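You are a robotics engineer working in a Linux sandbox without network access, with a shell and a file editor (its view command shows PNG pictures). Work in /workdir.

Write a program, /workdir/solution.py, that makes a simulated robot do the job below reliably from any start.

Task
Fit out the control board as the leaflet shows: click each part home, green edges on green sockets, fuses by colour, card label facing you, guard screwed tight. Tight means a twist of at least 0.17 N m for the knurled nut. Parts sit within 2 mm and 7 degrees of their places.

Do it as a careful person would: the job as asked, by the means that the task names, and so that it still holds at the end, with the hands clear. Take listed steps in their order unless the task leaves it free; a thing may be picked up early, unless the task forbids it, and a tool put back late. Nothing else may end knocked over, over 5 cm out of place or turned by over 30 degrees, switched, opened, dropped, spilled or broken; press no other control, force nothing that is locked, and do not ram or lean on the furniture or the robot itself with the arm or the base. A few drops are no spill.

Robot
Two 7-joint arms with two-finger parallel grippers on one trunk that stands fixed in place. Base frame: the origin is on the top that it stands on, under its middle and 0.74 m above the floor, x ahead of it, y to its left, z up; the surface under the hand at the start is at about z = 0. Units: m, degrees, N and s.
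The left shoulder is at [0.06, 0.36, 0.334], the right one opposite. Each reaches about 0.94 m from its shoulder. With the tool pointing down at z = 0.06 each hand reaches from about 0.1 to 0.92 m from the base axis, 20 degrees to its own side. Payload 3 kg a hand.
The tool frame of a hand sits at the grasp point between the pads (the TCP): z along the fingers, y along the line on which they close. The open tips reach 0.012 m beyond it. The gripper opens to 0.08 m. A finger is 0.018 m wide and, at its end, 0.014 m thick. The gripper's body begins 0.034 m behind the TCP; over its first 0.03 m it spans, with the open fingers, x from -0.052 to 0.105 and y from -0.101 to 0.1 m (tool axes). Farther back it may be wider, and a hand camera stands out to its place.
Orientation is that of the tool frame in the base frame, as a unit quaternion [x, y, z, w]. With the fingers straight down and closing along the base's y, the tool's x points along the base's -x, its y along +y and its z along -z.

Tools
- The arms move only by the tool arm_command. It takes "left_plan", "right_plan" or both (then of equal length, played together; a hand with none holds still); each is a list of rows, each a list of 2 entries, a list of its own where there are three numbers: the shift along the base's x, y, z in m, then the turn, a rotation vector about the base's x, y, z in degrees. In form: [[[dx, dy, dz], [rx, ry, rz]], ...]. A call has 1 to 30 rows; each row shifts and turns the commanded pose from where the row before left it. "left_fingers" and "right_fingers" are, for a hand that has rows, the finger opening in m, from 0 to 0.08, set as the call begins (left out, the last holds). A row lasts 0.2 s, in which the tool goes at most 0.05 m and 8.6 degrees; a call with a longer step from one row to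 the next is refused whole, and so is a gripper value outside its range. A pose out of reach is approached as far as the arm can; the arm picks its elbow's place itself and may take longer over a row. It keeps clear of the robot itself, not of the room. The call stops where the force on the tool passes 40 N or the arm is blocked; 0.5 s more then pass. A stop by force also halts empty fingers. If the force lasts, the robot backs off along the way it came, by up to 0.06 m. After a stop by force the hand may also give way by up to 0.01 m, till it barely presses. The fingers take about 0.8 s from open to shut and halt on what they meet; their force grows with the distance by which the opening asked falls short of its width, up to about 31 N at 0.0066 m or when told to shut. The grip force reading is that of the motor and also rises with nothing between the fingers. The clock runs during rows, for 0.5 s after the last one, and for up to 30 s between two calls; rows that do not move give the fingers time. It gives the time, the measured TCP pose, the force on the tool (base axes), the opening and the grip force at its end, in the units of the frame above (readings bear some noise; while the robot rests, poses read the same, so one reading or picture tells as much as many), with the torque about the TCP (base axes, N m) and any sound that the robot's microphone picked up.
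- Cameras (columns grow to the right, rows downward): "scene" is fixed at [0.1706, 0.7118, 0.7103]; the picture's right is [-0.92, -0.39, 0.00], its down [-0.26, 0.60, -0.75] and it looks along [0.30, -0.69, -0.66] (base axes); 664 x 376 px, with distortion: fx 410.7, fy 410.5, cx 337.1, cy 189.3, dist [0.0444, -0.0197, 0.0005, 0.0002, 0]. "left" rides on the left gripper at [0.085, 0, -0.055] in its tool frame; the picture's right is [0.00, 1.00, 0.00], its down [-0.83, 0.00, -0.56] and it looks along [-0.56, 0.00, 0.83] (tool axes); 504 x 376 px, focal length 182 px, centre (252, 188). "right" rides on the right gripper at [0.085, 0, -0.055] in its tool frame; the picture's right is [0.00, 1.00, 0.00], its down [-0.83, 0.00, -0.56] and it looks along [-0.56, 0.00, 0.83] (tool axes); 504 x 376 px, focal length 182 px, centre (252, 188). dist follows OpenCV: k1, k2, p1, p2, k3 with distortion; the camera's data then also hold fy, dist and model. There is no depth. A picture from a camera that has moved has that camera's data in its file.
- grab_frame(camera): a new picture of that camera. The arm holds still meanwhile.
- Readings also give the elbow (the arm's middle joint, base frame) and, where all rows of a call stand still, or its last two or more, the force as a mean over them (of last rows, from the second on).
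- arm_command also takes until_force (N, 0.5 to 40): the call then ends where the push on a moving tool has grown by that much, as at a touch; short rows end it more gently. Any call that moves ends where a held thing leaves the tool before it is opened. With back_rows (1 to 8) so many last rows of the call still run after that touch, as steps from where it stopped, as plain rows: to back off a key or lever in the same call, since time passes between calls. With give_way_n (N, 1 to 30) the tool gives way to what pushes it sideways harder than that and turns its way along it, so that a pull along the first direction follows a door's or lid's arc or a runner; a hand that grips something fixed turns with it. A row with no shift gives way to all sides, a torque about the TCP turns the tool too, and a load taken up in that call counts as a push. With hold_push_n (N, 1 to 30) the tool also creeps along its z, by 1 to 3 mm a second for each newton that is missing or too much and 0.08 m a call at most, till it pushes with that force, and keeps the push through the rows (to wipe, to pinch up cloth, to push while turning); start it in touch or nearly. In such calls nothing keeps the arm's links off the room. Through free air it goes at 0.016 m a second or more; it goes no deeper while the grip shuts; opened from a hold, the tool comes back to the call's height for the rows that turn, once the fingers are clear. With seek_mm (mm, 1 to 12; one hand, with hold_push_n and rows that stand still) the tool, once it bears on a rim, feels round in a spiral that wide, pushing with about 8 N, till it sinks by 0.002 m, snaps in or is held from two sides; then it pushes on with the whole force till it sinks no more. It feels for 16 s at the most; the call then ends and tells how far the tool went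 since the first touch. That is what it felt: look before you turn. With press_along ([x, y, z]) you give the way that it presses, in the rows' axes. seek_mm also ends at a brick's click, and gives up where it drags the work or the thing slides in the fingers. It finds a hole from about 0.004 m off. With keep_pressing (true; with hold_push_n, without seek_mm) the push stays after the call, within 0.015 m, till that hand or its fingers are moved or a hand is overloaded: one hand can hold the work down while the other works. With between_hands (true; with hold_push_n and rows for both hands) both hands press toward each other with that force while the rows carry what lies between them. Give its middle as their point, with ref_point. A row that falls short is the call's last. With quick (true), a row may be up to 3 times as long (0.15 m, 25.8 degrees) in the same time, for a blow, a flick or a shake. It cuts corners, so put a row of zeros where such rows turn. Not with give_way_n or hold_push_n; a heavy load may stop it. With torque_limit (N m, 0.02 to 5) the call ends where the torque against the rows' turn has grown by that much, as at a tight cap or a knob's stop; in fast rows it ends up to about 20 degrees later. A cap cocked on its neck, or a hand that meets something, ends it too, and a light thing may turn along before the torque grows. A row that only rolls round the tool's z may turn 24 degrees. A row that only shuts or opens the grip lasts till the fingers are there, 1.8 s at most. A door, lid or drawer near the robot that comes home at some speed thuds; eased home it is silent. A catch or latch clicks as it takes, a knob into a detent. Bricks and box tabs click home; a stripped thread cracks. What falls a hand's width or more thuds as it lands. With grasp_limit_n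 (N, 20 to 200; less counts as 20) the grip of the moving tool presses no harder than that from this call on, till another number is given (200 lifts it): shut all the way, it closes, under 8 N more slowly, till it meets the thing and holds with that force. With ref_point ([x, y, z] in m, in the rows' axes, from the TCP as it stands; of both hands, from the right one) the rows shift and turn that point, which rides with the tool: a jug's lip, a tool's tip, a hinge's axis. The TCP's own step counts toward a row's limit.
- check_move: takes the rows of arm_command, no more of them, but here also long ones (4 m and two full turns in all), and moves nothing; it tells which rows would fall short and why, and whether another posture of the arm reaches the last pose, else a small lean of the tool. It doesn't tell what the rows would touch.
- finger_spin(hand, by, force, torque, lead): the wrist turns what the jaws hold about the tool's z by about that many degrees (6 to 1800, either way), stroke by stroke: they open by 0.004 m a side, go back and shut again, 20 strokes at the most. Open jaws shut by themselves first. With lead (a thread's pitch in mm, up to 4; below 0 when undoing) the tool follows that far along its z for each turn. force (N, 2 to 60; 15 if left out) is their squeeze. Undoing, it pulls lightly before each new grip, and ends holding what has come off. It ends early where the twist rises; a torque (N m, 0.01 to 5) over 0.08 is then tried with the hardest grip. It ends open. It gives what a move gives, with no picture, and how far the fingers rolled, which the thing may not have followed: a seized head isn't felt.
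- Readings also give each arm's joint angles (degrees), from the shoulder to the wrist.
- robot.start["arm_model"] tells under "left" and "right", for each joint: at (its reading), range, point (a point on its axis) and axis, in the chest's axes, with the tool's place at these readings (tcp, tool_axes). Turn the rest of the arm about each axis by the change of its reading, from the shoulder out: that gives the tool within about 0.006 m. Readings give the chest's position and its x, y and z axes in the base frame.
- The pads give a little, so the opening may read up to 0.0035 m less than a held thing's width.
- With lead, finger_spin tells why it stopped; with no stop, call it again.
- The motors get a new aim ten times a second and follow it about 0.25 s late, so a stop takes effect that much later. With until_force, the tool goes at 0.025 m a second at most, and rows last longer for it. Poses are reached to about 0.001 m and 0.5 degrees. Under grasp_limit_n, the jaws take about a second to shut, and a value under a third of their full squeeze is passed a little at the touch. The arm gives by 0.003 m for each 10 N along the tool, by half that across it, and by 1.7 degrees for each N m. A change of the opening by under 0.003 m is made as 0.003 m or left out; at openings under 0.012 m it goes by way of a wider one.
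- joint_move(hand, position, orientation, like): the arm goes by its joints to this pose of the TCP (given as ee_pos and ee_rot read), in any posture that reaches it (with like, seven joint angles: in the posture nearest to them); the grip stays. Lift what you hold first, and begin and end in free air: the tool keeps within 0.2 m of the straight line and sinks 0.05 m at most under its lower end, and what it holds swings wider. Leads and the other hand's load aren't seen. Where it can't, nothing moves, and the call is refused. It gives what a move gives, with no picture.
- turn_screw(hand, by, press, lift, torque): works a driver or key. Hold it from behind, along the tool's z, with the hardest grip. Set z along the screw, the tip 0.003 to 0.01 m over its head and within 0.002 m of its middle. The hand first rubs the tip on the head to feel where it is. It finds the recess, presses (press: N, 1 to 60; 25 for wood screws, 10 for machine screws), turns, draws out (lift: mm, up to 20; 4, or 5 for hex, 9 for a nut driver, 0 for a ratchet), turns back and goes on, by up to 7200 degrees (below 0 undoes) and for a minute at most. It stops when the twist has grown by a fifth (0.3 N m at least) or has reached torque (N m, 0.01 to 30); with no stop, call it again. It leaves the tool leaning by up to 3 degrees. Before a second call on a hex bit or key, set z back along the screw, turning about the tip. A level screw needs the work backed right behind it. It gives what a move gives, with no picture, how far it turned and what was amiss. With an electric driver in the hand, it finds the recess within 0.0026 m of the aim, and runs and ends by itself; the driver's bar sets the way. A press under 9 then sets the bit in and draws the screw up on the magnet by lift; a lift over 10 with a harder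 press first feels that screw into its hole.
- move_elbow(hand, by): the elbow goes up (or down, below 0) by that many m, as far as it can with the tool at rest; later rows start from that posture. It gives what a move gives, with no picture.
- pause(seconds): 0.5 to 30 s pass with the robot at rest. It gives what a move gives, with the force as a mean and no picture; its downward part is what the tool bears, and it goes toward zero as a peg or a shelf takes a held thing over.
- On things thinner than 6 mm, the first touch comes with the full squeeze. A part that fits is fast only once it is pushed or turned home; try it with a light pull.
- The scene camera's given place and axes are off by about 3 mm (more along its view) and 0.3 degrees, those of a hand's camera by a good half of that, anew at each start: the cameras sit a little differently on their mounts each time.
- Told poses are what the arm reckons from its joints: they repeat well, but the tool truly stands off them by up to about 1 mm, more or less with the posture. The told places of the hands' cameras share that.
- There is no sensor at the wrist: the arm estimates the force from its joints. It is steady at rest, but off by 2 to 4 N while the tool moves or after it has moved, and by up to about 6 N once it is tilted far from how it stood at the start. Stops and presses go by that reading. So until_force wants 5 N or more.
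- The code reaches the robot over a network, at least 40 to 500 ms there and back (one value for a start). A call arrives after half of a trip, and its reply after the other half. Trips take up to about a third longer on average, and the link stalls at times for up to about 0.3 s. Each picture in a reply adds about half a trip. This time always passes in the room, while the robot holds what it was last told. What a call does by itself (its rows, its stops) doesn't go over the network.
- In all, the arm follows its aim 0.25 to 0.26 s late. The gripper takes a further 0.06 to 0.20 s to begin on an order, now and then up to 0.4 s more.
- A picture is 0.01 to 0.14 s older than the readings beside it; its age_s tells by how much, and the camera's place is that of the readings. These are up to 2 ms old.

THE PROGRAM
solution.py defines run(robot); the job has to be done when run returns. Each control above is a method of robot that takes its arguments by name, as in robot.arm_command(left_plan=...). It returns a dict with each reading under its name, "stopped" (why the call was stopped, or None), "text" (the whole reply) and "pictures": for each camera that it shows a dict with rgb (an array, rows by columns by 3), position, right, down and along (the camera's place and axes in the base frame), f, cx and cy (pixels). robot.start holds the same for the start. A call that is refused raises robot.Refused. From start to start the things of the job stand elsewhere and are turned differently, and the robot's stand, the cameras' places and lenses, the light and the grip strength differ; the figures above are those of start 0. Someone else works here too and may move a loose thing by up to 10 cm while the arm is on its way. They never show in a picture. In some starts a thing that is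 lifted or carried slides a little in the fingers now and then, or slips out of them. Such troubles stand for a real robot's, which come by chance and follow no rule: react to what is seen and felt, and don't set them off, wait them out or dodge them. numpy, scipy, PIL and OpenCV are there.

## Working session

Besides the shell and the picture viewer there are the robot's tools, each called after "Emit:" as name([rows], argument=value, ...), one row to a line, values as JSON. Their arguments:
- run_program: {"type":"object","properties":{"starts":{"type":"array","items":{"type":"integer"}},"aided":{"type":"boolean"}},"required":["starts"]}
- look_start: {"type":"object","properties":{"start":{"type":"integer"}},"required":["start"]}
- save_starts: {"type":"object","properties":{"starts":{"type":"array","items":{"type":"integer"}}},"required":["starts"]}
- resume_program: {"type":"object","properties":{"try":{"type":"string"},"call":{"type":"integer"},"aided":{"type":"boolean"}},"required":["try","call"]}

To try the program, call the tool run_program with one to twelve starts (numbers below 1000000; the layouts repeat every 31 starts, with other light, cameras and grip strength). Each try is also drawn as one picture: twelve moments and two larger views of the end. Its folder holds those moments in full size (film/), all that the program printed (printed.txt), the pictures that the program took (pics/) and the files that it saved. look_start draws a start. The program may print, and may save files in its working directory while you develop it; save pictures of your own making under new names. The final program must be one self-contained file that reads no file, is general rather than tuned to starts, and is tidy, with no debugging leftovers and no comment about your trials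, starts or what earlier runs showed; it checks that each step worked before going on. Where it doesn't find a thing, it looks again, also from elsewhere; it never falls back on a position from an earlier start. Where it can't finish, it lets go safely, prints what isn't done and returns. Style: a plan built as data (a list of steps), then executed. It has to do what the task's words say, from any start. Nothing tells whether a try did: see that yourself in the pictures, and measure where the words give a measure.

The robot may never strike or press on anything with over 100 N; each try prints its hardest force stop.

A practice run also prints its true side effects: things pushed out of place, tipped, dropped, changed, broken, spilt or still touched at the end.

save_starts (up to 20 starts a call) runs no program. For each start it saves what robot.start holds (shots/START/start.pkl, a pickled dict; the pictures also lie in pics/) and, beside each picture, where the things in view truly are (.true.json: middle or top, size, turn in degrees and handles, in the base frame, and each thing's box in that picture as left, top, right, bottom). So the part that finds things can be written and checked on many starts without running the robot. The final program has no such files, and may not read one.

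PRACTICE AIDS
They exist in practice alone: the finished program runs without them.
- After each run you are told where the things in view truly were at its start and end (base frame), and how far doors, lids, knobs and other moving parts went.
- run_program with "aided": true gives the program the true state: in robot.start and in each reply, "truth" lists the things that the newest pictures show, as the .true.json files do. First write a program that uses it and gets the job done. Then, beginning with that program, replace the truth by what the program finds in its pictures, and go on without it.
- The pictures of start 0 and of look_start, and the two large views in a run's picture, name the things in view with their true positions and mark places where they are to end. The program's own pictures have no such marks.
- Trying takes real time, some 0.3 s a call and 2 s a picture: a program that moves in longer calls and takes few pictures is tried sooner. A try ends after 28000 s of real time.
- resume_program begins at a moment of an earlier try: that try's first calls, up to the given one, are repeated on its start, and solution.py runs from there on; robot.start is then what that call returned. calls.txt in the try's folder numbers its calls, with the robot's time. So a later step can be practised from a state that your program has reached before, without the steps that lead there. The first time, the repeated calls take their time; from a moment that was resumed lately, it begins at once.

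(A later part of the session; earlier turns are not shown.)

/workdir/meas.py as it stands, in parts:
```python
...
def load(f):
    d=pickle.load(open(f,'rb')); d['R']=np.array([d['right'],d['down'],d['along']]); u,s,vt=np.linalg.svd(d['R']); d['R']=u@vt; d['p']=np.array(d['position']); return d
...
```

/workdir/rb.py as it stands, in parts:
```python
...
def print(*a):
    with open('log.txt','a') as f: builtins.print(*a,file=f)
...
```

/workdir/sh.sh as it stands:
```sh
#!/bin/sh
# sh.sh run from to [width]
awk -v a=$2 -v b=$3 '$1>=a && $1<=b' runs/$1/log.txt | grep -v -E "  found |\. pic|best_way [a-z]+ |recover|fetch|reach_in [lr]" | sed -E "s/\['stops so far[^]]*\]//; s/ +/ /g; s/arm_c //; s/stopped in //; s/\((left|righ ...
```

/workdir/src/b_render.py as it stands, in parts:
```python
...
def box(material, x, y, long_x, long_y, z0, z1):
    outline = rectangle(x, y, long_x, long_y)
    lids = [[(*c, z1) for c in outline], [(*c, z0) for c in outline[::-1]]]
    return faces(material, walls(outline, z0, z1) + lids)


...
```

Emit:
run_program(starts=[221,222,226,227,228,230,231,233,239,243,244,247], aided=true)

```text
start 221: the program ran to its end; ended at 1473 s after 823 calls; force stops 3, the hardest at 67 N; side effects: none; picture: runs/035_start221/film.png
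truly, at the start (base frame, m): driver guard middle [0.334, -0.113, 0.005], turned -102.0 degrees; stepper driver middle [0.091, 0.207, 0.008], turned -164.0 degrees; stepper driver middle [0.205, 0.29, 0.008], turned -175.0 degrees; stepper driver middle [0.36, 0.291, 0.008], turned -37.0 degrees; stepper driver middle [0.173, 0.237, 0.008], turned 149.0 degrees; stepper driver middle [0.096, 0.058, 0.008], turned 65.0 degrees; fuse middle [0.098, -0.074, 0.007], turned 97.0 degrees; fuse middle [0.223, -0.072, 0.002], turned 7.0 degrees; wireless module middle [0.255, 0.368, 0.007], turned 33.0 degrees; memory card middle [0.077, -0.153, 0.021], turned -101.0 degrees; knurled nut middle [0.071, 0.115, 0.007], turned -1.0 degrees; knurled nut middle [0.37, 0.123, 0.007], turned 177.0 degrees; leaflet middle [0.526, 0.19, 0.133], turned -90.0 degrees
truly, at the end (base frame, m): driver guard middle [0.243, 0.089, 0.051], turned 90.0 degrees; stepper driver middle [0.243, 0.146, 0.029], turned -90.0 degrees; stepper driver middle [0.243, 0.062, 0.029], turned -90.0 degrees; stepper driver middle [0.243, 0.034, 0.029], turned -91.0 degrees; stepper driver middle [0.243, 0.09, 0.029], turned -90.0 degrees; stepper driver middle [0.243, 0.118, 0.029], turned -90.0 degrees; fuse middle [0.185, 0.162, 0.026], turned 90.0 degrees; fuse middle [0.185, 0.128, 0.026], turned 90.0 degrees; wireless module middle [0.185, 0.082, 0.023], turned -90.0 degrees; memory card middle [0.185, 0.028, 0.03], turned -90.0 degrees; knurled nut middle [0.243, 0.175, 0.063], turned -4.0 degrees; knurled nut middle [0.243, 0.005, 0.063], turned 94.0 degrees; cross brace middle [0.25, -0.755, 0.005], turned -82.0 degrees; sun gear middle [0.25, -0.865, 0.034], turned -80.0 degrees; scrap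 tray middle [0.23, 0.88, 0.014], turned -90.0 degrees; ring gear middle [0.085, -0.8, 0.008], turned -90.0 degrees
27 driver E1: the stepper driver is no longer where it was

start 222: the program ran to its end; ended at 1257 s after 757 calls; force stops 0; side effects: none; picture: runs/035_start222/film.png
truly, at the start (base frame, m): driver guard middle [0.335, -0.412, 0.005], turned 172.0 degrees; stepper driver middle [0.2, 0.274, 0.008], turned -22.0 degrees; stepper driver middle [0.052, 0.081, 0.008], turned -120.0 degrees; stepper driver middle [0.206, 0.004, 0.008], turned 125.0 degrees; stepper driver middle [0.2, 0.114, 0.008], turned -108.0 degrees; stepper driver middle [0.166, -0.058, 0.008], turned -134.0 degrees; fuse middle [0.238, -0.179, 0.002], turned 102.0 degrees; fuse middle [0.317, -0.144, 0.003], turned -10.0 degrees; wireless module middle [0.136, 0.244, 0.007], turned 69.0 degrees; memory card middle [0.152, -0.241, 0.021], turned -100.0 degrees; knurled nut middle [0.303, -0.265, 0.007], turned -55.0 degrees; knurled nut middle [0.423, -0.122, 0.007], turned -165.0 degrees; leaflet middle [0.581, -0.027, 0.133], turned -92.0 degrees
truly, at the end (base frame, m): driver guard middle [0.344, -0.01, 0.051], turned -90.0 degrees; stepper driver middle [0.343, 0.018, 0.029], turned -90.0 degrees; stepper driver middle [0.343, 0.046, 0.029], turned -90.0 degrees; stepper driver middle [0.343, -0.066, 0.029], turned -90.0 degrees; stepper driver middle [0.343, -0.038, 0.029], turned -90.0 degrees; stepper driver middle [0.343, -0.01, 0.029], turned -90.0 degrees; fuse middle [0.285, 0.063, 0.026], turned 90.0 degrees; fuse middle [0.285, 0.028, 0.026], turned 90.0 degrees; wireless module middle [0.285, -0.018, 0.024], turned -90.0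 degrees; memory card middle [0.285, -0.072, 0.03], turned -91.0 degrees; knurled nut middle [0.343, 0.075, 0.063], turned -166.0 degrees; knurled nut middle [0.343, -0.095, 0.063], turned -178.0 degrees; clamp knob middle [0.32, 0.568, 0.099], turned -90.0 degrees; gear guard middle [0.32, 0.589, 0.088], turned -90.0 degrees; new gear middle [0.32, 0.568, 0.072], turned -82.0 degrees; cross brace middle [0.35, -0.855, 0.005], turned -82.0 degrees

start 226: the program ran to its end; ended at 1440 s after 774 calls; force stops 0; side effects: none; picture: runs/035_start226/film.png
truly, at the start (base frame, m): driver guard middle [0.369, -0.15, 0.005], turned -79.0 degrees; stepper driver middle [0.46, 0.122, 0.008], turned -18.0 degrees; stepper driver middle [0.187, 0.165, 0.008], turned -146.0 degrees; stepper driver middle [0.451, 0.016, 0.008], turned 105.0 degrees; stepper driver middle [0.319, 0.408, 0.008], turned 125.0 degrees; stepper driver middle [0.175, 0.239, 0.008], turned -86.0 degrees; fuse middle [0.17, -0.14, 0.002], turned -17.0 degrees; fuse middle [0.181, 0.064, 0.002], turned -2.0 degrees; wireless module middle [0.489, 0.304, 0.007], turned 180.0 degrees; memory card middle [0.224, -0.188, 0.021], turned -99.0 degrees; knurled nut middle [0.194, -0.002, 0.007], turned 59.0 degrees; knurled nut middle [0.092, -0.002, 0.007], turned -164.0 degrees; leaflet middle [0.626, 0.091, 0.133], turned -87.0 degrees
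truly, at the end (base frame, m): driver guard middle [0.343, 0.09, 0.051], turned -90.0 degrees; stepper driver middle [0.343, 0.034, 0.029], turned -90.0 degrees; stepper driver middle [0.343, 0.062, 0.029], turned -90.0 degrees; stepper driver middle [0.343, 0.146, 0.029], turned -90.0 degrees; stepper driver middle [0.343, 0.09, 0.029], turned -90.0 degrees; stepper driver middle [0.343, 0.118, 0.029], turned -91.0 degrees; fuse middle [0.285, 0.162, 0.026], turned 90.0 degrees; fuse middle [0.285, 0.128, 0.026], turned 90.0 degrees; wireless module middle [0.285, 0.082, 0.023], turned -90.0 degrees; memory card middle [0.285, 0.028, 0.03], turned -90.0 degrees; knurled nut middle [0.343, 0.005, 0.063], turned -81.0 degrees; knurled nut middle [0.343, 0.175, 0.063], turned -8.0 degrees; clamp knob middle [0.32, 0.668, 0.099], turned -90.0 degrees; gear guard middle [0.32, 0.689, 0.088], turned -90.0 degrees; new gear middle [0.32, 0.668, 0.072], turned -82.0 degrees; ring gear middle [0.185, -0.8, 0.008], turned -90.0 degrees
626 left nut: the knurled nut is no longer where it was

start 227: the program ran to its end; ended at 1558 s after 813 calls; force stops 2, the hardest at 40 N; side effects: none; picture: runs/035_start227/film.png
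truly, at the start (base frame, m): driver guard middle [0.425, -0.195, 0.005], turned 80.0 degrees; stepper driver middle [0.397, 0.143, 0.008], turned -75.0 degrees; stepper driver middle [0.249, 0.241, 0.008], turned 42.0 degrees; stepper driver middle [0.321, 0.331, 0.008], turned 98.0 degrees; stepper driver middle [0.448, 0.158, 0.008], turned 148.0 degrees; stepper driver middle [0.393, 0.254, 0.008], turned -99.0 degrees; fuse middle [0.213, -0.151, 0.002], turned 4.0 degrees; fuse middle [0.2, -0.002, 0.002], turned 96.0 degrees; wireless module middle [0.142, 0.21, 0.007], turned -13.0 degrees; memory card middle [0.337, -0.223, 0.021], turned -74.0 degrees; knurled nut middle [0.173, 0.123, 0.007], turned 51.0 degrees; leaflet middle [0.633, 0.11, 0.133], turned -82.0 degrees; slot rack middle [0.322, -0.175, 0.009], turned -74.0 degrees
truly, at the end (base frame, m): driver guard middle [0.343, 0.09, 0.051], turned 90.0 degrees; stepper driver middle [0.343, 0.146, 0.029], turned -90.0 degrees; stepper driver middle [0.343, 0.062, 0.029], turned -90.0 degrees; stepper driver middle [0.343, 0.118, 0.029], turned -90.0 degrees; stepper driver middle [0.343, 0.09, 0.029], turned -90.0 degrees; stepper driver middle [0.343, 0.034, 0.029], turned -90.0 degrees; fuse middle [0.285, 0.162, 0.026], turned 90.0 degrees; fuse middle [0.285, 0.128, 0.026], turned 90.0 degrees; wireless module middle [0.285, 0.082, 0.024], turned -89.0 degrees; memory card middle [0.285, 0.028, 0.03], turned -90.0 degrees; knurled nut middle [0.343, 0.005, 0.063], turned 123.0 degrees; knurled nut middle [0.343, 0.175, 0.063], turned 178.0 degrees; ring gear middle [0.185, -0.8, 0.008], turned -90.0 degrees; cross brace middle [0.35, -0.755, 0.005], turned -82.0 degrees; sun gear middle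 [0.35, -0.865, 0.034], turned -80.0 degrees; gearbox base middle [0.25, -1.025, 0.034], turned -90.0 degrees
28 driver E1: the stepper driver is no longer where it was

start 228: the program ran to its end; ended at 1449 s after 809 calls; force stops 1, the hardest at 66 N; side effects: none; picture: runs/035_start228/film.png
truly, at the start (base frame, m): driver guard middle [0.365, -0.231, 0.005], turned 89.0 degrees; stepper driver middle [0.309, 0.345, 0.008], turned -85.0 degrees; stepper driver middle [0.394, 0.033, 0.008], turned 122.0 degrees; stepper driver middle [0.399, 0.188, 0.008], turned 86.0 degrees; stepper driver middle [0.291, 0.218, 0.008], turned 103.0 degrees; fuse middle [0.356, -0.095, 0.002], turned -45.0 degrees; fuse middle [0.227, -0.156, 0.002], turned -76.0 degrees; wireless module middle [0.243, 0.358, 0.007], turned 63.0 degrees; memory card middle [0.162, -0.222, 0.021], turned -75.0 degrees; knurled nut middle [0.141, 0.129, 0.007], turned 100.0 degrees; knurled nut middle [0.369, -0.044, 0.007], turned 151.0 degrees; leaflet middle [0.573, 0.027, 0.133], turned -83.0 degrees
truly, at the end (base frame, m): driver guard middle [0.294, 0.04, 0.051], turned 90.0 degrees; stepper driver middle [0.293, 0.012, 0.029], turned -90.0 degrees; stepper driver middle [0.293, -0.016, 0.029], turned -90.0 degrees; stepper driver middle [0.293, 0.096, 0.029], turned -90.0 degrees; stepper driver middle [0.293, 0.04, 0.029], turned -90.0 degrees; stepper driver middle [0.293, 0.068, 0.029], turned -90.0 degrees; fuse middle [0.235, 0.112, 0.026], turned 90.0 degrees; fuse middle [0.235, 0.078, 0.026], turned 90.0 degrees; wireless module middle [0.235, 0.032, 0.023], turned -90.0 degrees; memory card middle [0.235, -0.022, 0.03], turned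 -90.0 degrees; knurled nut middle [0.293, -0.045, 0.063], turned -14.0 degrees; cross brace middle [0.3, -0.805, 0.005], turned -82.0 degrees; ring gear middle [0.135, -0.85, 0.008], turned -90.0 degrees; sun gear middle [0.3, -0.915, 0.034], turned -80.0 degrees
52 driver E1: the stepper driver slipped out of the left hand

start 230: the program ran to its end; ended at 1239 s after 723 calls; force stops 1, the hardest at 40 N; side effects: none; picture: runs/035_start230/film.png
truly, at the start (base frame, m): driver guard middle [0.387, -0.043, 0.005], turned -88.0 degrees; stepper driver middle [0.165, 0.302, 0.008], turned 152.0 degrees; stepper driver middle [0.372, 0.453, 0.008], turned -11.0 degrees; stepper driver middle [0.145, 0.243, 0.008], turned 4.0 degrees; stepper driver middle [0.439, 0.422, 0.008], turned -14.0 degrees; stepper driver middle [0.448, 0.275, 0.008], turned -23.0 degrees; fuse middle [0.116, 0.146, 0.002], turned 121.0 degrees; fuse middle [0.243, 0.039, 0.002], turned 9.0 degrees; wireless module middle [0.36, 0.372, 0.007], turned -44.0 degrees; memory card middle [0.205, -0.119, 0.021], turned -123.0 degrees; knurled nut middle [0.262, -0.186, 0.007], turned -120.0 degrees; leaflet middle [0.603, 0.153, 0.133], turned -92.0 degrees
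truly, at the end (base frame, m): driver guard middle [0.343, 0.191, 0.051], turned -90.0 degrees; stepper driver middle [0.343, 0.246, 0.029], turned -90.0 degrees; stepper driver middle [0.343, 0.19, 0.029], turned -90.0 degrees; stepper driver middle [0.343, 0.218, 0.029], turned -90.0 degrees; stepper driver middle [0.343, 0.162, 0.029], turned -90.0 degrees; stepper driver middle [0.343, 0.134, 0.029], turned -90.0 degrees; fuse middle [0.285, 0.262, 0.026], turned 90.0 degrees; fuse middle [0.285, 0.228, 0.026], turned 90.0 degrees; wireless module middle [0.285, 0.182, 0.023], turned -90.0 degrees; memory card middle [0.285, 0.128, 0.03], turned -90.0 degrees; knurled nut middle [0.343, 0.105, 0.063], turned 133.0 degrees; knurled nut middle [0.343, 0.275, 0.063], turned 96.0 degrees; clamp knob middle [0.32, 0.768, 0.099], turned -90.0 degrees; gear guard middle [0.32, 0.789, 0.088], turned -90.0 degrees; new gear middle [0.32, 0.768, 0.072], turned -82.0 degrees; ring gear middle [0.185, -0.7, 0.008], turned -90.0 degrees

start 231: the program ran to its end; ended at 1586 s after 860 calls; force stops 0; side effects: none; picture: runs/035_start231/film.png
truly, at the start (base frame, m): driver guard middle [0.457, -0.175, 0.005], turned -22.0 degrees; stepper driver middle [0.227, 0.359, 0.008], turned 42.0 degrees; stepper driver middle [0.274, 0.32, 0.008], turned -88.0 degrees; stepper driver middle [0.151, 0.173, 0.008], turned -102.0 degrees; stepper driver middle [0.393, 0.305, 0.008], turned -20.0 degrees; fuse middle [0.264, -0.11, 0.002], turned -85.0 degrees; fuse middle [0.329, -0.055, 0.002], turned 3.0 degrees; wireless module middle [0.428, 0.437, 0.007], turned 4.0 degrees; memory card middle [0.262, -0.18, 0.021], turned -67.0 degrees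; knurled nut middle [0.21, 0.111, 0.007], turned 91.0 degrees; knurled nut middle [0.118, 0.031, 0.007], turned -127.0 degrees; leaflet middle [0.546, 0.155, 0.133], turned -90.0 degrees
truly, at the end (base frame, m): driver guard middle [0.343, 0.14, 0.051], turned -90.0 degrees; stepper driver middle [0.343, 0.14, 0.029], turned -90.0 degrees; stepper driver middle [0.343, 0.112, 0.029], turned -90.0 degrees; stepper driver middle [0.343, 0.084, 0.029], turned -90.0 degrees; stepper driver middle [0.343, 0.196, 0.029], turned -90.0 degrees; stepper driver middle [0.343, 0.168, 0.029], turned -90.0 degrees; fuse middle [0.285, 0.212, 0.026], turned 90.0 degrees; fuse middle [0.285, 0.178, 0.026], turned 90.0 degrees; wireless module middle [0.285, 0.132, 0.024], turned -90.0 degrees; memory card middle [0.285, 0.078, 0.03], turned -90.0 degrees; knurled nut middle [0.343, 0.055, 0.063], turned -29.0 degrees; knurled nut middle [0.343, 0.225, 0.063], turned -118.0 degrees; clamp knob middle [0.32, 0.718, 0.099], turned -90.0 degrees; gear guard middle [0.32, 0.739, 0.088], turned -90.0 degrees; new gear middle [0.32, 0.718, 0.072], turned -82.0 degrees; ring gear middle [0.185, -0.75, 0.008], turned -90.0 degrees
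258 driver X: the left hand did not get hold of the stepper driver
308 driver X: no stepper driver is found within reach

start 233: the program ran to its end; ended at 1369 s after 753 calls; force stops 0; side effects: none; picture: runs/035_start233/film.png
truly, at the start (base frame, m): driver guard middle [0.372, -0.196, 0.005], turned -77.0 degrees; stepper driver middle [0.051, 0.212, 0.008], turned -156.0 degrees; stepper driver middle [0.388, 0.029, 0.008], turned -96.0 degrees; stepper driver middle [0.171, -0.085, 0.008], turned -119.0 degrees; stepper driver middle [0.353, 0.075, 0.008], turned -11.0 degrees; stepper driver middle [0.235, 0.195, 0.008], turned 64.0 degrees; fuse middle [0.278, -0.21, 0.002], turned -134.0 degrees; fuse middle [0.275, -0.12, 0.002], turned -33.0 degrees; wireless module middle [0.404, 0.286, 0.007], turned 116.0 degrees; memory card middle [0.155, -0.266, 0.021], turned -116.0 degrees; knurled nut middle [0.414, 0.1, 0.007], turned -136.0 degrees; knurled nut middle [0.068, -0.041, 0.007], turned -91.0 degrees; leaflet middle [0.561, -0.052, 0.133], turned -88.0 degrees
truly, at the end (base frame, m): driver guard middle [0.293, 0.04, 0.051], turned -90.0 degrees; stepper driver middle [0.293, 0.096, 0.029], turned -90.0 degrees; stepper driver middle [0.293, 0.068, 0.029], turned -90.0 degrees; stepper driver middle [0.293, 0.012, 0.029], turned -89.0 degrees; stepper driver middle [0.293, -0.016, 0.029], turned -90.0 degrees; stepper driver middle [0.293, 0.04, 0.029], turned -90.0 degrees; fuse middle [0.235, 0.112, 0.026], turned 90.0 degrees; fuse middle [0.235, 0.078, 0.026], turned 90.0 degrees; wireless module middle [0.235, 0.032, 0.023], turned -91.0 degrees; memory card middle [0.235, -0.022, 0.03], turned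 -90.0 degrees; knurled nut middle [0.293, -0.045, 0.063], turned 130.0 degrees; knurled nut middle [0.293, 0.125, 0.063], turned 52.0 degrees; cross brace middle [0.3, -0.805, 0.005], turned -82.0 degrees; ring gear middle [0.135, -0.85, 0.008], turned -90.0 degrees; sun gear middle [0.3, -0.915, 0.034], turned -80.0 degrees
221 driver X: the stepper driver slipped out of the right hand

start 239: the program ran to its end; ended at 1516 s after 847 calls; force stops 2, the hardest at 40 N; side effects: none; picture: runs/035_start239/film.png
truly, at the start (base frame, m): driver guard middle [0.472, -0.062, 0.005], turned -69.0 degrees; stepper driver middle [0.182, 0.32, 0.008], turned 41.0 degrees; stepper driver middle [0.166, 0.226, 0.008], turned 110.0 degrees; stepper driver middle [0.427, 0.187, 0.008], turned -141.0 degrees; stepper driver middle [0.192, 0.133, 0.008], turned 168.0 degrees; stepper driver middle [0.387, 0.433, 0.008], turned -43.0 degrees; fuse middle [0.195, -0.128, 0.002], turned -118.0 degrees; fuse middle [0.314, 0.023, 0.002], turned 51.0 degrees; wireless module middle [0.211, 0.419, 0.007], turned -116.0 degrees; memory card middle [0.257, -0.142, 0.021], turned -91.0 degrees; knurled nut middle [0.495, 0.175, 0.007], turned -88.0 degrees; leaflet middle [0.632, 0.286, 0.133], turned -87.0 degrees
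truly, at the end (base frame, m): driver guard middle [0.343, 0.19, 0.051], turned -90.0 degrees; stepper driver middle [0.343, 0.246, 0.029], turned -90.0 degrees; stepper driver middle [0.343, 0.218, 0.029], turned -90.0 degrees; stepper driver middle [0.343, 0.162, 0.029], turned -90.0 degrees; stepper driver middle [0.343, 0.19, 0.029], turned -90.0 degrees; stepper driver middle [0.343, 0.134, 0.029], turned -90.0 degrees; fuse middle [0.285, 0.262, 0.026], turned 90.0 degrees; fuse middle [0.285, 0.228, 0.026], turned 90.0 degrees; wireless module middle [0.285, 0.182, 0.024], turned -90.0 degrees; memory card middle [0.285, 0.128, 0.03], turned -90.0 degrees; knurled nut middle [0.343, 0.275, 0.063], turned -33.0 degrees; knurled nut middle [0.343, 0.105, 0.063], turned 126.0 degrees; ring gear middle [0.185, -0.7, 0.008], turned -90.0 degrees; sun gear middle [0.35, -0.765, 0.034], turned -80.0 degrees; cross brace middle [0.35, -0.655, 0.005], turned -82.0 degrees; gearbox base middle [0.25, -0.925, 0.034], turned -90.0 degrees
130 driver Z: the left hand does not get to [0.44 0.26 0.12]
159 the left hand has set its load down where it was
327 driver X: the stepper driver is no longer where it was

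start 243: the program ran to its end; ended at 1345 s after 820 calls; force stops 0; side effects: none; picture: runs/035_start243/film.png
truly, at the start (base frame, m): driver guard middle [0.427, -0.151, 0.005], turned -78.0 degrees; stepper driver middle [0.371, 0.203, 0.008], turned 105.0 degrees; stepper driver middle [0.434, 0.12, 0.008], turned -57.0 degrees; stepper driver middle [0.314, 0.251, 0.008], turned 105.0 degrees; stepper driver middle [0.43, -0.015, 0.008], turned -15.0 degrees; stepper driver middle [0.462, 0.248, 0.008], turned -145.0 degrees; fuse middle [0.246, -0.16, 0.002], turned 19.0 degrees; fuse middle [0.283, -0.089, 0.002], turned 60.0 degrees; wireless module middle [0.268, 0.283, 0.007], turned -171.0 degrees; knurled nut middle [0.412, -0.289, 0.007], turned 150.0 degrees; knurled nut middle [0.196, 0.119, 0.007], turned 115.0 degrees; leaflet middle [0.621, 0.011, 0.133], turned -92.0 degrees
truly, at the end (base frame, m): driver guard middle [0.343, 0.04, 0.051], turned -90.0 degrees; stepper driver middle [0.343, 0.04, 0.029], turned -90.0 degrees; stepper driver middle [0.343, -0.016, 0.029], turned -90.0 degrees; stepper driver middle [0.343, 0.096, 0.029], turned -90.0 degrees; stepper driver middle [0.343, 0.068, 0.029], turned -90.0 degrees; stepper driver middle [0.343, 0.012, 0.029], turned -90.0 degrees; fuse middle [0.285, 0.112, 0.026], turned 90.0 degrees; fuse middle [0.285, 0.078, 0.026], turned -90.0 degrees; wireless module middle [0.285, 0.032, 0.024], turned -89.0 degrees; memory card middle [0.285, -0.022, 0.03], turned -90.0 degrees; knurled nut middle [0.343, -0.045, 0.063], turned 115.0 degrees; knurled nut middle [0.343, 0.125, 0.063], turned -20.0 degrees; clamp knob middle [0.32, 0.618, 0.099], turned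 -90.0 degrees; gear guard middle [0.32, 0.639, 0.088], turned -90.0 degrees; new gear middle [0.32, 0.618, 0.072], turned -82.0 degrees; ring gear middle [0.185, -0.85, 0.008], turned -90.0 degrees
331 yellow fuse: the yellow fuse slipped out of the left hand
459 wireless module: the wireless module slipped out of the right hand

start 244: the program ran to its end; ended at 1892 s after 928 calls; force stops 1, the hardest at 45 N; side effects: none; picture: runs/035_start244/film.png
truly, at the start (base frame, m): driver guard middle [0.422, -0.337, 0.005], turned -164.0 degrees; stepper driver middle [0.209, 0.028, 0.008], turned -117.0 degrees; stepper driver middle [0.371, 0.323, 0.008], turned -97.0 degrees; stepper driver middle [0.31, 0.313, 0.008], turned -19.0 degrees; stepper driver middle [0.501, 0.194, 0.008], turned 106.0 degrees; stepper driver middle [0.456, 0.013, 0.008], turned 124.0 degrees; fuse middle [0.413, -0.188, 0.002], turned 146.0 degrees; fuse middle [0.374, -0.128, 0.002], turned -31.0 degrees; wireless module middle [0.376, 0.174, 0.007], turned -23.0 degrees; memory card middle [0.248, -0.28, 0.021], turned -91.0 degrees; knurled nut middle [0.166, -0.263, 0.007], turned -108.0 degrees; leaflet middle [0.641, 0.011, 0.133], turned -89.0 degrees; slot rack middle [0.249, -0.23, 0.009], turned -91.0 degrees
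truly, at the end (base frame, m): driver guard middle [0.343, -0.009, 0.051], turned 90.0 degrees; stepper driver middle [0.343, -0.038, 0.029], turned -90.0 degrees; stepper driver middle [0.343, -0.01, 0.029], turned -90.0 degrees; stepper driver middle [0.343, -0.066, 0.029], turned -90.0 degrees; fuse middle [0.285, 0.062, 0.026], turned 90.0 degrees; fuse middle [0.285, 0.028, 0.026], turned 90.0 degrees; wireless module middle [0.285, -0.018, 0.023], turned -90.0 degrees; memory card middle [0.285, -0.072, 0.03], turned -90.0 degrees; knurled nut middle [0.343, 0.075, 0.063], turned 159.0 degrees; knurled nut middle [0.343, -0.095, 0.063], turned 47.0 degrees; clamp knob middle [0.32, 0.568, 0.099], turned -90.0 degrees; gear guard middle [0.32, 0.589, 0.088], turned -90.0 degrees; new gear middle [0.32, 0.568, 0.072], turned -82.0 degrees; scrap tray middle [0.33, 0.78, 0.014], turned -90.0 degrees; cross brace middle [0.35, -0.855, 0.005], turned -82.0 degrees; ring gear middle [0.185, -0.9, 0.008], turned -90.0 degrees
127 driver Z: the left hand did not get hold of the stepper driver
312 driver X: the stepper driver slipped out of the right hand
759 left nut: the knurled nut slipped out of the left hand

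start 247: the program ran to its end; ended at 1422 s after 684 calls; force stops 0; side effects: none; picture: runs/035_start247/film.png
truly, at the start (base frame, m): driver guard middle [0.329, -0.224, 0.005], turned -105.0 degrees; stepper driver middle [0.434, 0.219, 0.008], turned -58.0 degrees; stepper driver middle [0.283, 0.367, 0.008], turned -64.0 degrees; stepper driver middle [0.148, 0.141, 0.008], turned 175.0 degrees; stepper driver middle [0.379, 0.301, 0.008], turned 174.0 degrees; stepper driver middle [0.224, 0.239, 0.008], turned -112.0 degrees; fuse middle [0.104, -0.112, 0.005], turned -148.0 degrees; fuse middle [0.215, 0.042, 0.002], turned -18.0 degrees; wireless module middle [0.108, 0.237, 0.007], turned 116.0 degrees; knurled nut middle [0.258, -0.077, 0.007], turned 67.0 degrees; knurled nut middle [0.235, -0.281, 0.007], turned 150.0 degrees; leaflet middle [0.609, -0.042, 0.133], turned -86.0 degrees
truly, at the end (base frame, m): driver guard middle [0.329, -0.224, 0.005], turned -105.0 degrees; stepper driver middle [0.343, 0.09, 0.029], turned -90.0 degrees; stepper driver middle [0.343, 0.118, 0.029], turned -90.0 degrees; stepper driver middle [0.343, 0.034, 0.029], turned -90.0 degrees; stepper driver middle [0.343, 0.062, 0.029], turned -90.0 degrees; fuse middle [0.104, -0.112, 0.005], turned -148.0 degrees; fuse middle [0.215, 0.042, 0.002], turned -18.0 degrees; wireless module middle [0.108, 0.237, 0.007], turned 116.0 degrees; knurled nut middle [0.258, -0.077, 0.007], turned 67.0 degrees; knurled nut middle [0.235, -0.281, 0.007], turned 150.0 degrees; clamp knob middle [0.32, 0.668, 0.099], turned -90.0 degrees; gear guard middle [0.32, 0.689, 0.088], turned -90.0 degrees; new gear middle [0.32, 0.668, 0.072], turned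 -82.0 degrees; ring gear middle [0.185, -0.8, 0.008], turned -90.0 degrees; cross brace middle [0.35, -0.755, 0.005], turned -82.0 degrees; sun gear middle [0.35, -0.865, 0.034], turned -80.0 degrees
124 driver Z: the stepper driver is no longer where it was
258 driver Y: the stepper driver is no longer where it was
304 driver Y: the stepper driver is no longer where it was
420 driver X: no stepper driver is found within reach
462 driver X: no stepper driver is found within reach
499 driver X: no stepper driver is found within reach
536 driver X: no stepper driver is found within reach
573 driver X: no stepper driver is found within reach
610 driver X: no stepper driver is found within reach
647 driver X: no stepper driver is found within reach
684 driver X: no stepper driver is found within reach
684 Not done: driver X, blue fuse, yellow fuse, wireless module, memory card, guard, right nut, left nut
```

```bash
cd /workdir; grep -E "PRINT|best_way =|TRUTH|found stepper|look_again" runs/035_start247/log.txt | sed -E 's/ +/ /g; s/stepper //g; s/ cpu.*//' | cut -c1-190 | head -90
```

```text
 22 31.4 found driver[283.5 368.8 8.8]h-64 up[ 0.97 0. -0.26] s0.73
 22 31.4 found driver[434.7 220.3 7.5]h-58 up[ 0.97 0. -0.26] s0.72
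 22 31.4 found driver[378.7 302.6 7.4]h174 up[ 0.97 0. -0.26] s0.70
 22 31.4 found driver[223.4 240.1 8.9]h-112 up[ 0.97 0. -0.26] s0.70
 22 31.4 found driver[147.2 142.7 8.0]h175 up[ 0.97 0. -0.26] s0.66
 22 31.4 best_way = Way(84 right driver[378.7 302.6 7.4]h174 up[ 0.97 0. -0.26] s0.70 w20.4 meet [440.0 -258.7 111.3]y-90 l135,0 aside None)
 27 71.5 look_again right driver[378.7 302.6 7.4]h174 up[ 0.97 0. -0.26] s0.70
 28 71.5 look_again = driver[378.0 301.1 7.4]h173 up[ 0.97 0. -0.26] s0.79
 28 71.5 TRUTH driver [0.379, 0.301, 0.008] 174.0 105 err [-1.0 0.1 -0.6]
 36 85.7 TRUTH driver [0.44, -0.251, 0.119] -90.0 45 err [0.0 0.4 0.5]
 42 95.9 TRUTH driver [0.44, -0.251, 0.119] -90.0 45 err [1.2 0.4 1.1]
 55 117.9 TRUTH driver [0.343, 0.034, 0.055] -90.0 1 err [0.2 -0.6 0.1]
 67 137.6 best_way = Way(352 right driver[223.4 240.1 8.9]h-112 up[ 0.97 0. -0.26] s0.70 w20.4 meet [440.0 -258.7 111.3]y-90 l135,0 aside None)
 74 151.6 look_again right driver[223.4 240.1 8.9]h-112 up[ 0.97 0. -0.26] s0.70
 75 151.6 look_again = driver[224.3 238.5 9.2]h-112 up[ 0.97 0. -0.26] s0.87
 75 151.6 TRUTH driver [0.224, 0.239, 0.008] -112.0 105 err [0.3 -0.5 1.2]
 84 168.5 TRUTH driver [0.44, -0.249, 0.12] -90.0 45 err [0.3 -0.6 0.1]
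 90 179.5 TRUTH driver [0.44, -0.249, 0.12] -90.0 45 err [1.2 -0.9 0.3]
 103 201.8 TRUTH driver [0.343, 0.063, 0.055] -90.0 2 err [0.2 -0.4 0.0]
 117 224.7 best_way = Way(283 right driver[147.2 142.7 8.0]h175 up[ 0.97 0. -0.26] s0.66 w20.6 meet None aside [381.0 -48.5 10.5]y85 l-75,6)
 123 247.2 look_again right driver[147.2 142.7 8.0]h175 up[ 0.97 0. -0.26] s0.66
 124 247.2 PRINT driver Z: the driver is no longer where it was
 166 314.4 found driver[343.2 34.6 28.7]h-90 up[0. 0. 1.] s1.00
 166 314.4 found driver[343.4 62.6 28.7]h-90 up[0. 0. 1.] s1.00
 166 314.4 found driver[434.7 220.2 7.4]h-58 up[ 0.97 0. -0.26] s0.80
 166 314.4 found driver[283.6 368.7 8.4]h-64 up[ 0.97 0. -0.26] s0.73
 166 314.4 found driver[80.3 201.0 8.4]h-159 up[ 0.97 0. -0.26] s0.72
 166 314.4 best_way = Way(301 right driver[283.6 368.7 8.4]h-64 up[ 0.97 0. -0.26] s0.73 w20.6 meet None aside [370.4 -53.5 10.5]y146 l-42,-62)
 171 354.1 look_again right driver[283.6 368.7 8.4]h-64 up[ 0.97 0. -0.26] s0.73
 172 354.1 look_again = driver[282.4 367.1 7.9]h-63 up[ 0.97 0. -0.26] s0.76
 172 354.1 TRUTH driver [0.283, 0.367, 0.008] -64.0 105 err [-0.6 0.1 -0.1]
 184 377.3 best_way = Way(64 left driver[380.0 -60.0 7.4]h-34 up[ 0.97 0. -0.26] s1.00 w20.4 meet [440.0 258.7 111.3]y90 l-135,0 aside None)
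 192 393.2 look_again left driver[380.0 -60.0 7.4]h-34 up[ 0.97 0. -0.26] s1.00
 193 393.2 look_again = driver[381.1 -59.3 7.6]h-35 up[ 0.97 0. -0.26] s0.93
 193 393.2 TRUTH driver [0.38, -0.06, 0.008] -35.0 105 err [1.1 0.7 -0.4]
 203 410.8 TRUTH driver [0.44, 0.251, 0.119] 90.0 45 err [-0.3 -0.3 0.8]
 209 421.8 TRUTH driver [0.44, 0.251, 0.119] 90.0 45 err [0.4 -0.2 1.0]
 222 444.6 TRUTH driver [0.343, 0.091, 0.054] -90.0 1 err [0.1 -1.0 1.1]
 235 466.8 best_way = Way(299 left driver[434.7 220.2 7.4]h-58 up[ 0.97 0. -0.26] s0.80 w22.9 meet None aside [429.8 125.4 10.5]y152 l-35,-66)
 242 508.7 look_again left driver[434.7 220.2 7.4]h-58 up[ 0.97 0. -0.26] s0.80
 243 508.7 look_again = driver[434.9 220.1 7.4]h-58 up[ 0.97 0. -0.26] s0.92
 243 508.7 TRUTH driver [0.434, 0.219, 0.008] -58.0 105 err [0.9 1.1 -0.6]
 254 528.9 best_way = Way(61 left driver[440.0 120.0 7.4]h-28 up[ 0.97 0. -0.26] s1.00 w20.4 meet [440.0 258.7 111.3]y90 l-135,0 aside None)
 257 531.7 look_again left driver[440.0 120.0 7.4]h-28 up[ 0.97 0. -0.26] s1.00
 258 531.7 PRINT driver Y: the driver is no longer where it was
 299 596.2 found driver[343.2 34.6 28.7]h-90 up[0. 0. 1.] s1.00
 299 596.2 found driver[343.4 62.6 28.7]h-90 up[0. 0. 1.] s1.00
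 299 596.2 found driver[343.5 90.6 28.7]h-90 up[0. 0. 1.] s1.00
 299 596.2 found driver[595.6 372.7 11.9]h171 up[ 0. -0. -1.] s0.67
 299 596.2 found driver[551.0 239.8 12.0]h171 up[ 0. 0. -1.] s0.66
 299 596.2 best_way = Way(112 left driver[595.6 372.7 11.9]h171 up[ 0. -0. -1.] s0.67 w20.4 meet [440.0 266.5 130.0]y90 l-90,0 aside None)
 303 631.7 look_again left driver[595.6 372.7 11.9]h171 up[ 0. -0. -1.] s0.67
 304 631.7 PRINT driver Y: the driver is no longer where it was
 344 692.9 found driver[343.2 34.6 28.7]h-90 up[0. 0. 1.] s1.00
 344 692.9 found driver[343.4 62.6 28.7]h-90 up[0. 0. 1.] s1.00
 344 692.9 found driver[343.5 90.6 28.7]h-90 up[0. 0. 1.] s1.00
 344 692.9 found driver[79.8 201.2 8.4]h-159 up[ 0.97 0. -0.26] s0.75
 344 692.9 best_way = Way(740 right driver[79.8 201.2 8.4]h-159 up[ 0.97 0. -0.26] s0.75 w29.7 meet None aside [268.6 -138.3 10.5]y171 l-11,-74)
 349 731.1 look_again right driver[79.8 201.2 8.4]h-159 up[ 0.97 0. -0.26] s0.75
 350 731.1 look_again = driver[80.3 199.7 8.1]h-159 up[ 0.97 0. -0.26] s0.70
 350 731.1 TRUTH driver [0.081, 0.199, 0.008] -158.0 105 err [-0.7 0.7 0.1]
 365 760.5 best_way = Way(68 left driver[280.0 -140.0 7.4]h-9 up[ 0.97 0. -0.26] s1.00 w20.4 meet [440.0 258.7 111.3]y90 l-135,0 aside None)
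 374 777.8 look_again left driver[280.0 -140.0 7.4]h-9 up[ 0.97 0. -0.26] s1.00
 375 777.8 look_again = driver[273.6 -142.8 8.1]h38 up[ 0.97 0. -0.26] s0.89
 375 777.8 TRUTH driver [0.273, -0.144, 0.008] 39.0 105 err [0.6 1.2 0.1]
 375 777.8 best_way = Way(73 left driver[273.6 -142.8 8.1]h38 up[ 0.97 0. -0.26] s0.89 w20.4 meet [440.0 258.7 111.3]y90 l-135,0 aside None)
 377 781.9 look_again left driver[273.6 -142.8 8.1]h38 up[ 0.97 0. -0.26] s0.89
 378 781.9 look_again = driver[273.0 -143.1 8.1]h39 up[ 0.97 0. -0.26] s0.90
 378 781.9 TRUTH driver [0.273, -0.144, 0.008] 39.0 105 err [-0.0 0.9 0.1]
 388 801.9 TRUTH driver [0.44, 0.25, 0.12] 89.0 45 err [-0.0 2.0 0.5]
 394 810.5 TRUTH driver [0.44, 0.251, 0.12] 90.0 45 err [-0.1 -0.8 0.5]
 407 833.7 TRUTH driver [0.343, 0.119, 0.055] -90.0 0 err [-0.0 0.0 -0.7]
 420 855.2 PRINT driver X: no driver is found within reach
 462 918.6 found driver[343.2 34.6 28.7]h-90 up[0. 0. 1.] s1.00
 462 918.6 found driver[343.4 62.6 28.7]h-90 up[0. 0. 1.] s1.00
 462 918.6 found driver[343.5 90.6 28.7]h-90 up[0. 0. 1.] s1.00
 462 918.6 found driver[343.6 118.6 28.7]h-90 up[0. 0. 1.] s1.00
 462 918.6 PRINT driver X: no driver is found within reach
 499 1003.0 found driver[343.2 34.6 28.7]h-90 up[0. 0. 1.] s1.00
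 499 1003.0 found driver[343.4 62.6 28.7]h-90 up[0. 0. 1.] s1.00
 499 1003.0 found driver[343.5 90.6 28.7]h-90 up[0. 0. 1.] s1.00
 499 1003.0 found driver[343.6 118.6 28.7]h-90 up[0. 0. 1.] s1.00
 499 1003.0 PRINT driver X: no driver is found within reach
 536 1088.1 found driver[343.2 34.6 28.7]h-90 up[0. 0. 1.] s1.00
 536 1088.1 found driver[343.4 62.6 28.7]h-90 up[0. 0. 1.] s1.00
 536 1088.1 found driver[343.5 90.6 28.7]h-90 up[0. 0. 1.] s1.00
 536 1088.1 found driver[343.6 118.6 28.7]h-90 up[0. 0. 1.] s1.00
 536 1088.1 PRINT driver X: no driver is found within reach
 573 1171.7 found driver[343.2 34.6 28.7]h-90 up[0. 0. 1.] s1.00
 573 1171.7 found driver[343.4 62.6 28.7]h-90 up[0. 0. 1.] s1.00
```

View /workdir/runs/035_start247/film.png

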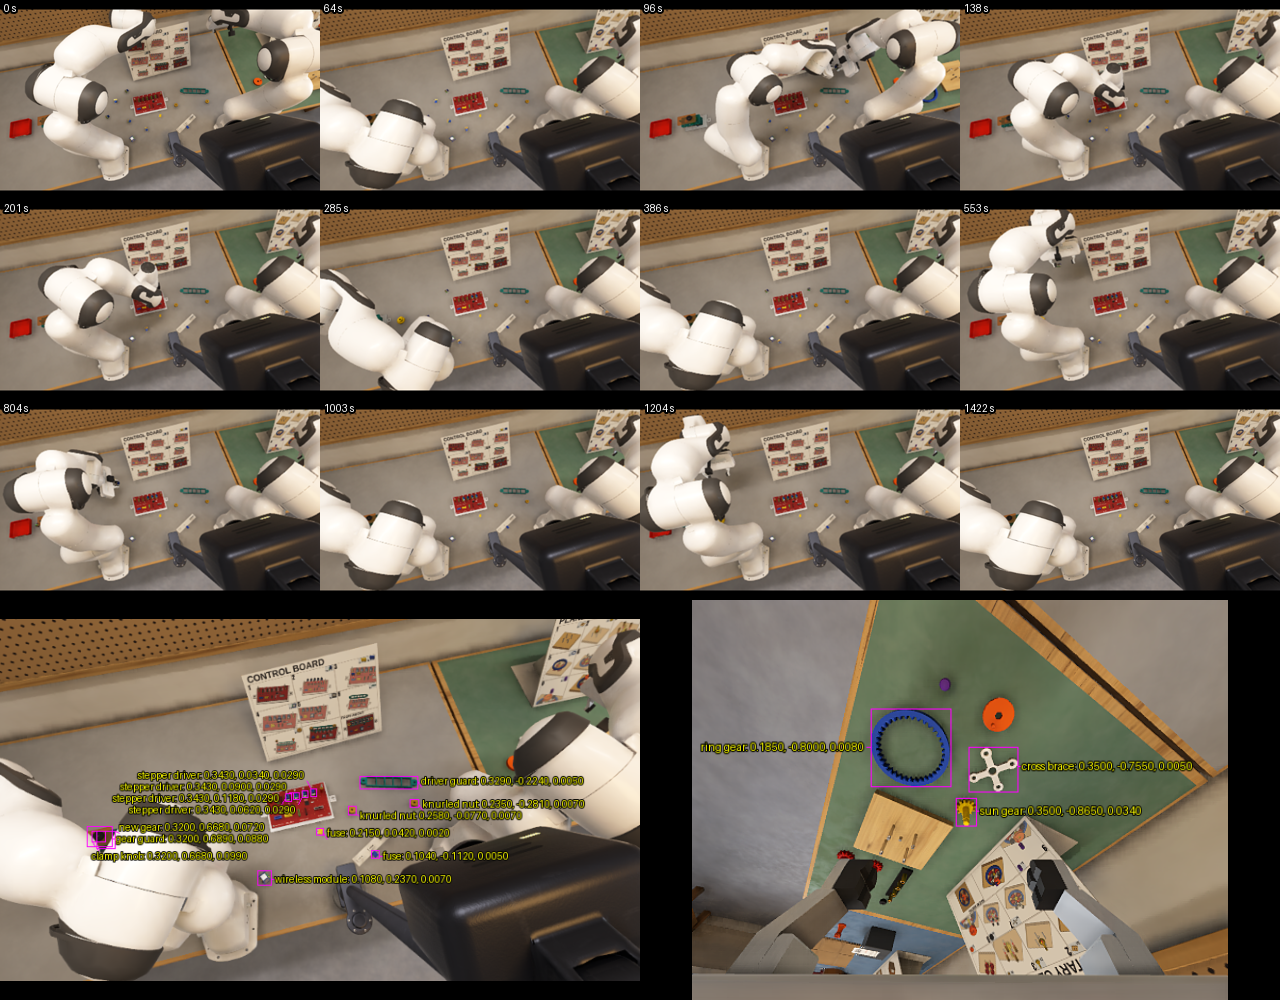

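```bash
cd /workdir && ./sh.sh 035_start247 243 258 190; cat > tmp/tr.py <<'E'
import pickle,glob,sys
d,name,a,b=sys.argv[1],sys.argv[2],int(sys.argv[3]),int(sys.argv[4]); last=None
for f in sorted(glob.glob(f'/workdir/runs/{d}/p*.pkl')):
    n=int(f[-8:-4])
    if a<=n<=b:
        t=pickle.load(open(f,'rb')).get('truth') or []
        o=sorted((x['centre'],x.get('yaw'),x.get('tilt')) for x in t if name in x['name'] and (len(sys.argv)>5 or abs(x['centre'][2]-0.029)>0.0015))
        if o!=last: print(n,o)
        last=o
E
./py tmp/tr.py 035_start247 stepper 240 500
```

```text
243 look_again = driver[434.9 220.1 7.4]h-58 up[ 0.97 0. -0.26] s0.92
243 TRUTH driver [0.434, 0.219, 0.008] -58.0 105 err [0.9 1.1 -0.6]
244 . l 3 -> [441.8 215.1 38.4]y-43 l10,11 F [1.3, 0.2, 0.3] op 0.0351 0.0 
245 . l 12 force=6 -> [437.1 219.9 15.5]y-43 l10,11 F [-0.6, -0.6, -0.5] op 0.0351 0.1 
246 . l 3 force=6 -> [436.8 220.0 14.7]y-43 l10,11 F [-0.9, 0.1, 0.8] op 0.0353 0.0 row 3 : TOUCH
246 reach_in = True
247 . l 1 fingers=0.0 -> [436.8 220.0 14.7]y-43 l10,11 F [-0.5, 0.2, 0.0] op 0.0204 30.8 
247 take = True
248 . l 8 -> [448.1 208.3 89.8]y-43 l10,11 F [-0.5, 0.0, -1.7] op 0.0204 31.0 
248 put_down left [429.8 125.4 10.5]y152 l-35,-66
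248 travel left [457.1 117.2 89.1]y-13 l3,15
249 . l joint 0 -> [457.0 117.3 89.0]y-13 l3,15 F [0.5, 0.8, -1.0] op 0.0204 30.9 
251 . l 5 -> [442.2 121.0 24.7]y-13 l3,14 F [0.6, -0.5, 0.1] op 0.0204 30.4 
252 . l 8 force=6 -> [442.6 121.1 14.4]y-13 l3,14 F [0.1, -0.8, -0.4] op 0.0204 31.0 row 8 : TOUCH
253 . l 1 fingers=0.0349 -> [442.6 121.1 14.4]y-13 l3,14 F [0.3, -0.7, -0.4] op 0.0353 0.2 
254 . l 4 -> [456.4 116.8 72.4]y-13 l3,15 F [0.8, -0.1, -0.7] op 0.0353 0.0 
254 best_way = Way(61 left driver[440.0 120.0 7.4]h-28 up[ 0.97 0. -0.26] s1.00 w20.4 meet [440.0 258.7 111.3]y90 l-135,0 aside None)
254 take left driver[440.0 120.0 7.4]h-28 up[ 0.97 0. -0.26] s1.00 .
254 travel left [448.1 115.7 74.6]y-28 l7,13 0.0324 .
255 . l 1 fingers=0.0324 -> [456.4 116.9 72.1]y-13 l3,15 F [0.7, -0.2, -0.7] op 0.0323 0.0 
256 . l joint 0 -> [448.3 115.5 74.9]y-28 l7,14 F [1.0, 0.2, -0.7] op 0.0323 0.0 
257 look_again left driver[440.0 120.0 7.4]h-28 up[ 0.97 0. -0.26] s1.00
258 PRINT driver Y: the driver is no longer where it was
258 travel left [240.0 710.0 330.0]y60 l0,-0
243 [([0.081, 0.199, 0.008], -158.0, 105), ([0.434, 0.219, 0.008], -58.0, 105)]
258 [([0.081, 0.199, 0.008], -158.0, 105), ([0.448, 0.121, 0.068], -32.0, 103)]
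263 [([0.081, 0.199, 0.008], -158.0, 105), ([0.436, 0.448, 0.281], -2.0, 122)]
265 [([0.081, 0.199, 0.008], -158.0, 105), ([0.435, 0.178, 0.282], -2.0, 121)]
267 [([0.081, 0.199, 0.008], -158.0, 105), ([0.295, 0.178, 0.171], -2.0, 121)]
269 [([0.081, 0.199, 0.008], -158.0, 105), ([0.306, 0.449, 0.171], -2.0, 121)]
271 [([0.081, 0.199, 0.008], -158.0, 105), ([0.476, 0.308, 0.291], -2.0, 121)]
273 [([0.081, 0.199, 0.008], -158.0, 105), ([0.365, 0.309, 0.151], -2.0, 121)]
275 [([0.081, 0.199, 0.008], -158.0, 105), ([0.365, 0.089, 0.151], -2.0, 121)]
277 [([0.081, 0.199, 0.008], -158.0, 105), ([0.255, 0.229, 0.131], -2.0, 122)]
283 [([0.081, 0.199, 0.008], -158.0, 105), ([0.216, 0.724, 0.324], -89.0, 88)]
289 [([0.081, 0.199, 0.008], -158.0, 105), ([0.331, 0.789, 0.008], 162.0, 105)]
375 [([0.273, -0.144, 0.008], 39.0, 105), ([0.331, 0.789, 0.008], 162.0, 105)]
388 [([0.331, 0.789, 0.008], 162.0, 105), ([0.44, 0.25, 0.12], 89.0, 45)]
394 [([0.331, 0.789, 0.008], 162.0, 105), ([0.44, 0.251, 0.12], 90.0, 45)]
407 [([0.331, 0.789, 0.008], 162.0, 105), ([0.343, 0.119, 0.055], -90.0, 0)]
426 [([0.331, 0.789, 0.008], 162.0, 105)]
```

```bash
cd /workdir && cat > tmp/v2.py <<'E'
import pickle,sys,numpy as np,cv2
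d=sys.argv[1]; box=list(map(int,sys.argv[2].split(','))); s=float(sys.argv[3]); ims=[]
for n in sys.argv[4:]:
    p=pickle.load(open(f'/workdir/runs/{d}/p{int(n):04d}.pkl','rb')); im=np.array(p['rgb'])[box[1]:box[3],box[0]:box[2],::-1]
    ims.append(cv2.resize(np.ascontiguousarray(im),None,fx=s,fy=s,interpolation=cv2.INTER_CUBIC))
cv2.imwrite('/workdir/tmp/v.png',np.hstack(ims))
E
./py tmp/v2.py 035_start247 130,150,380,376 2 258 263
```

```text
(no output)
```

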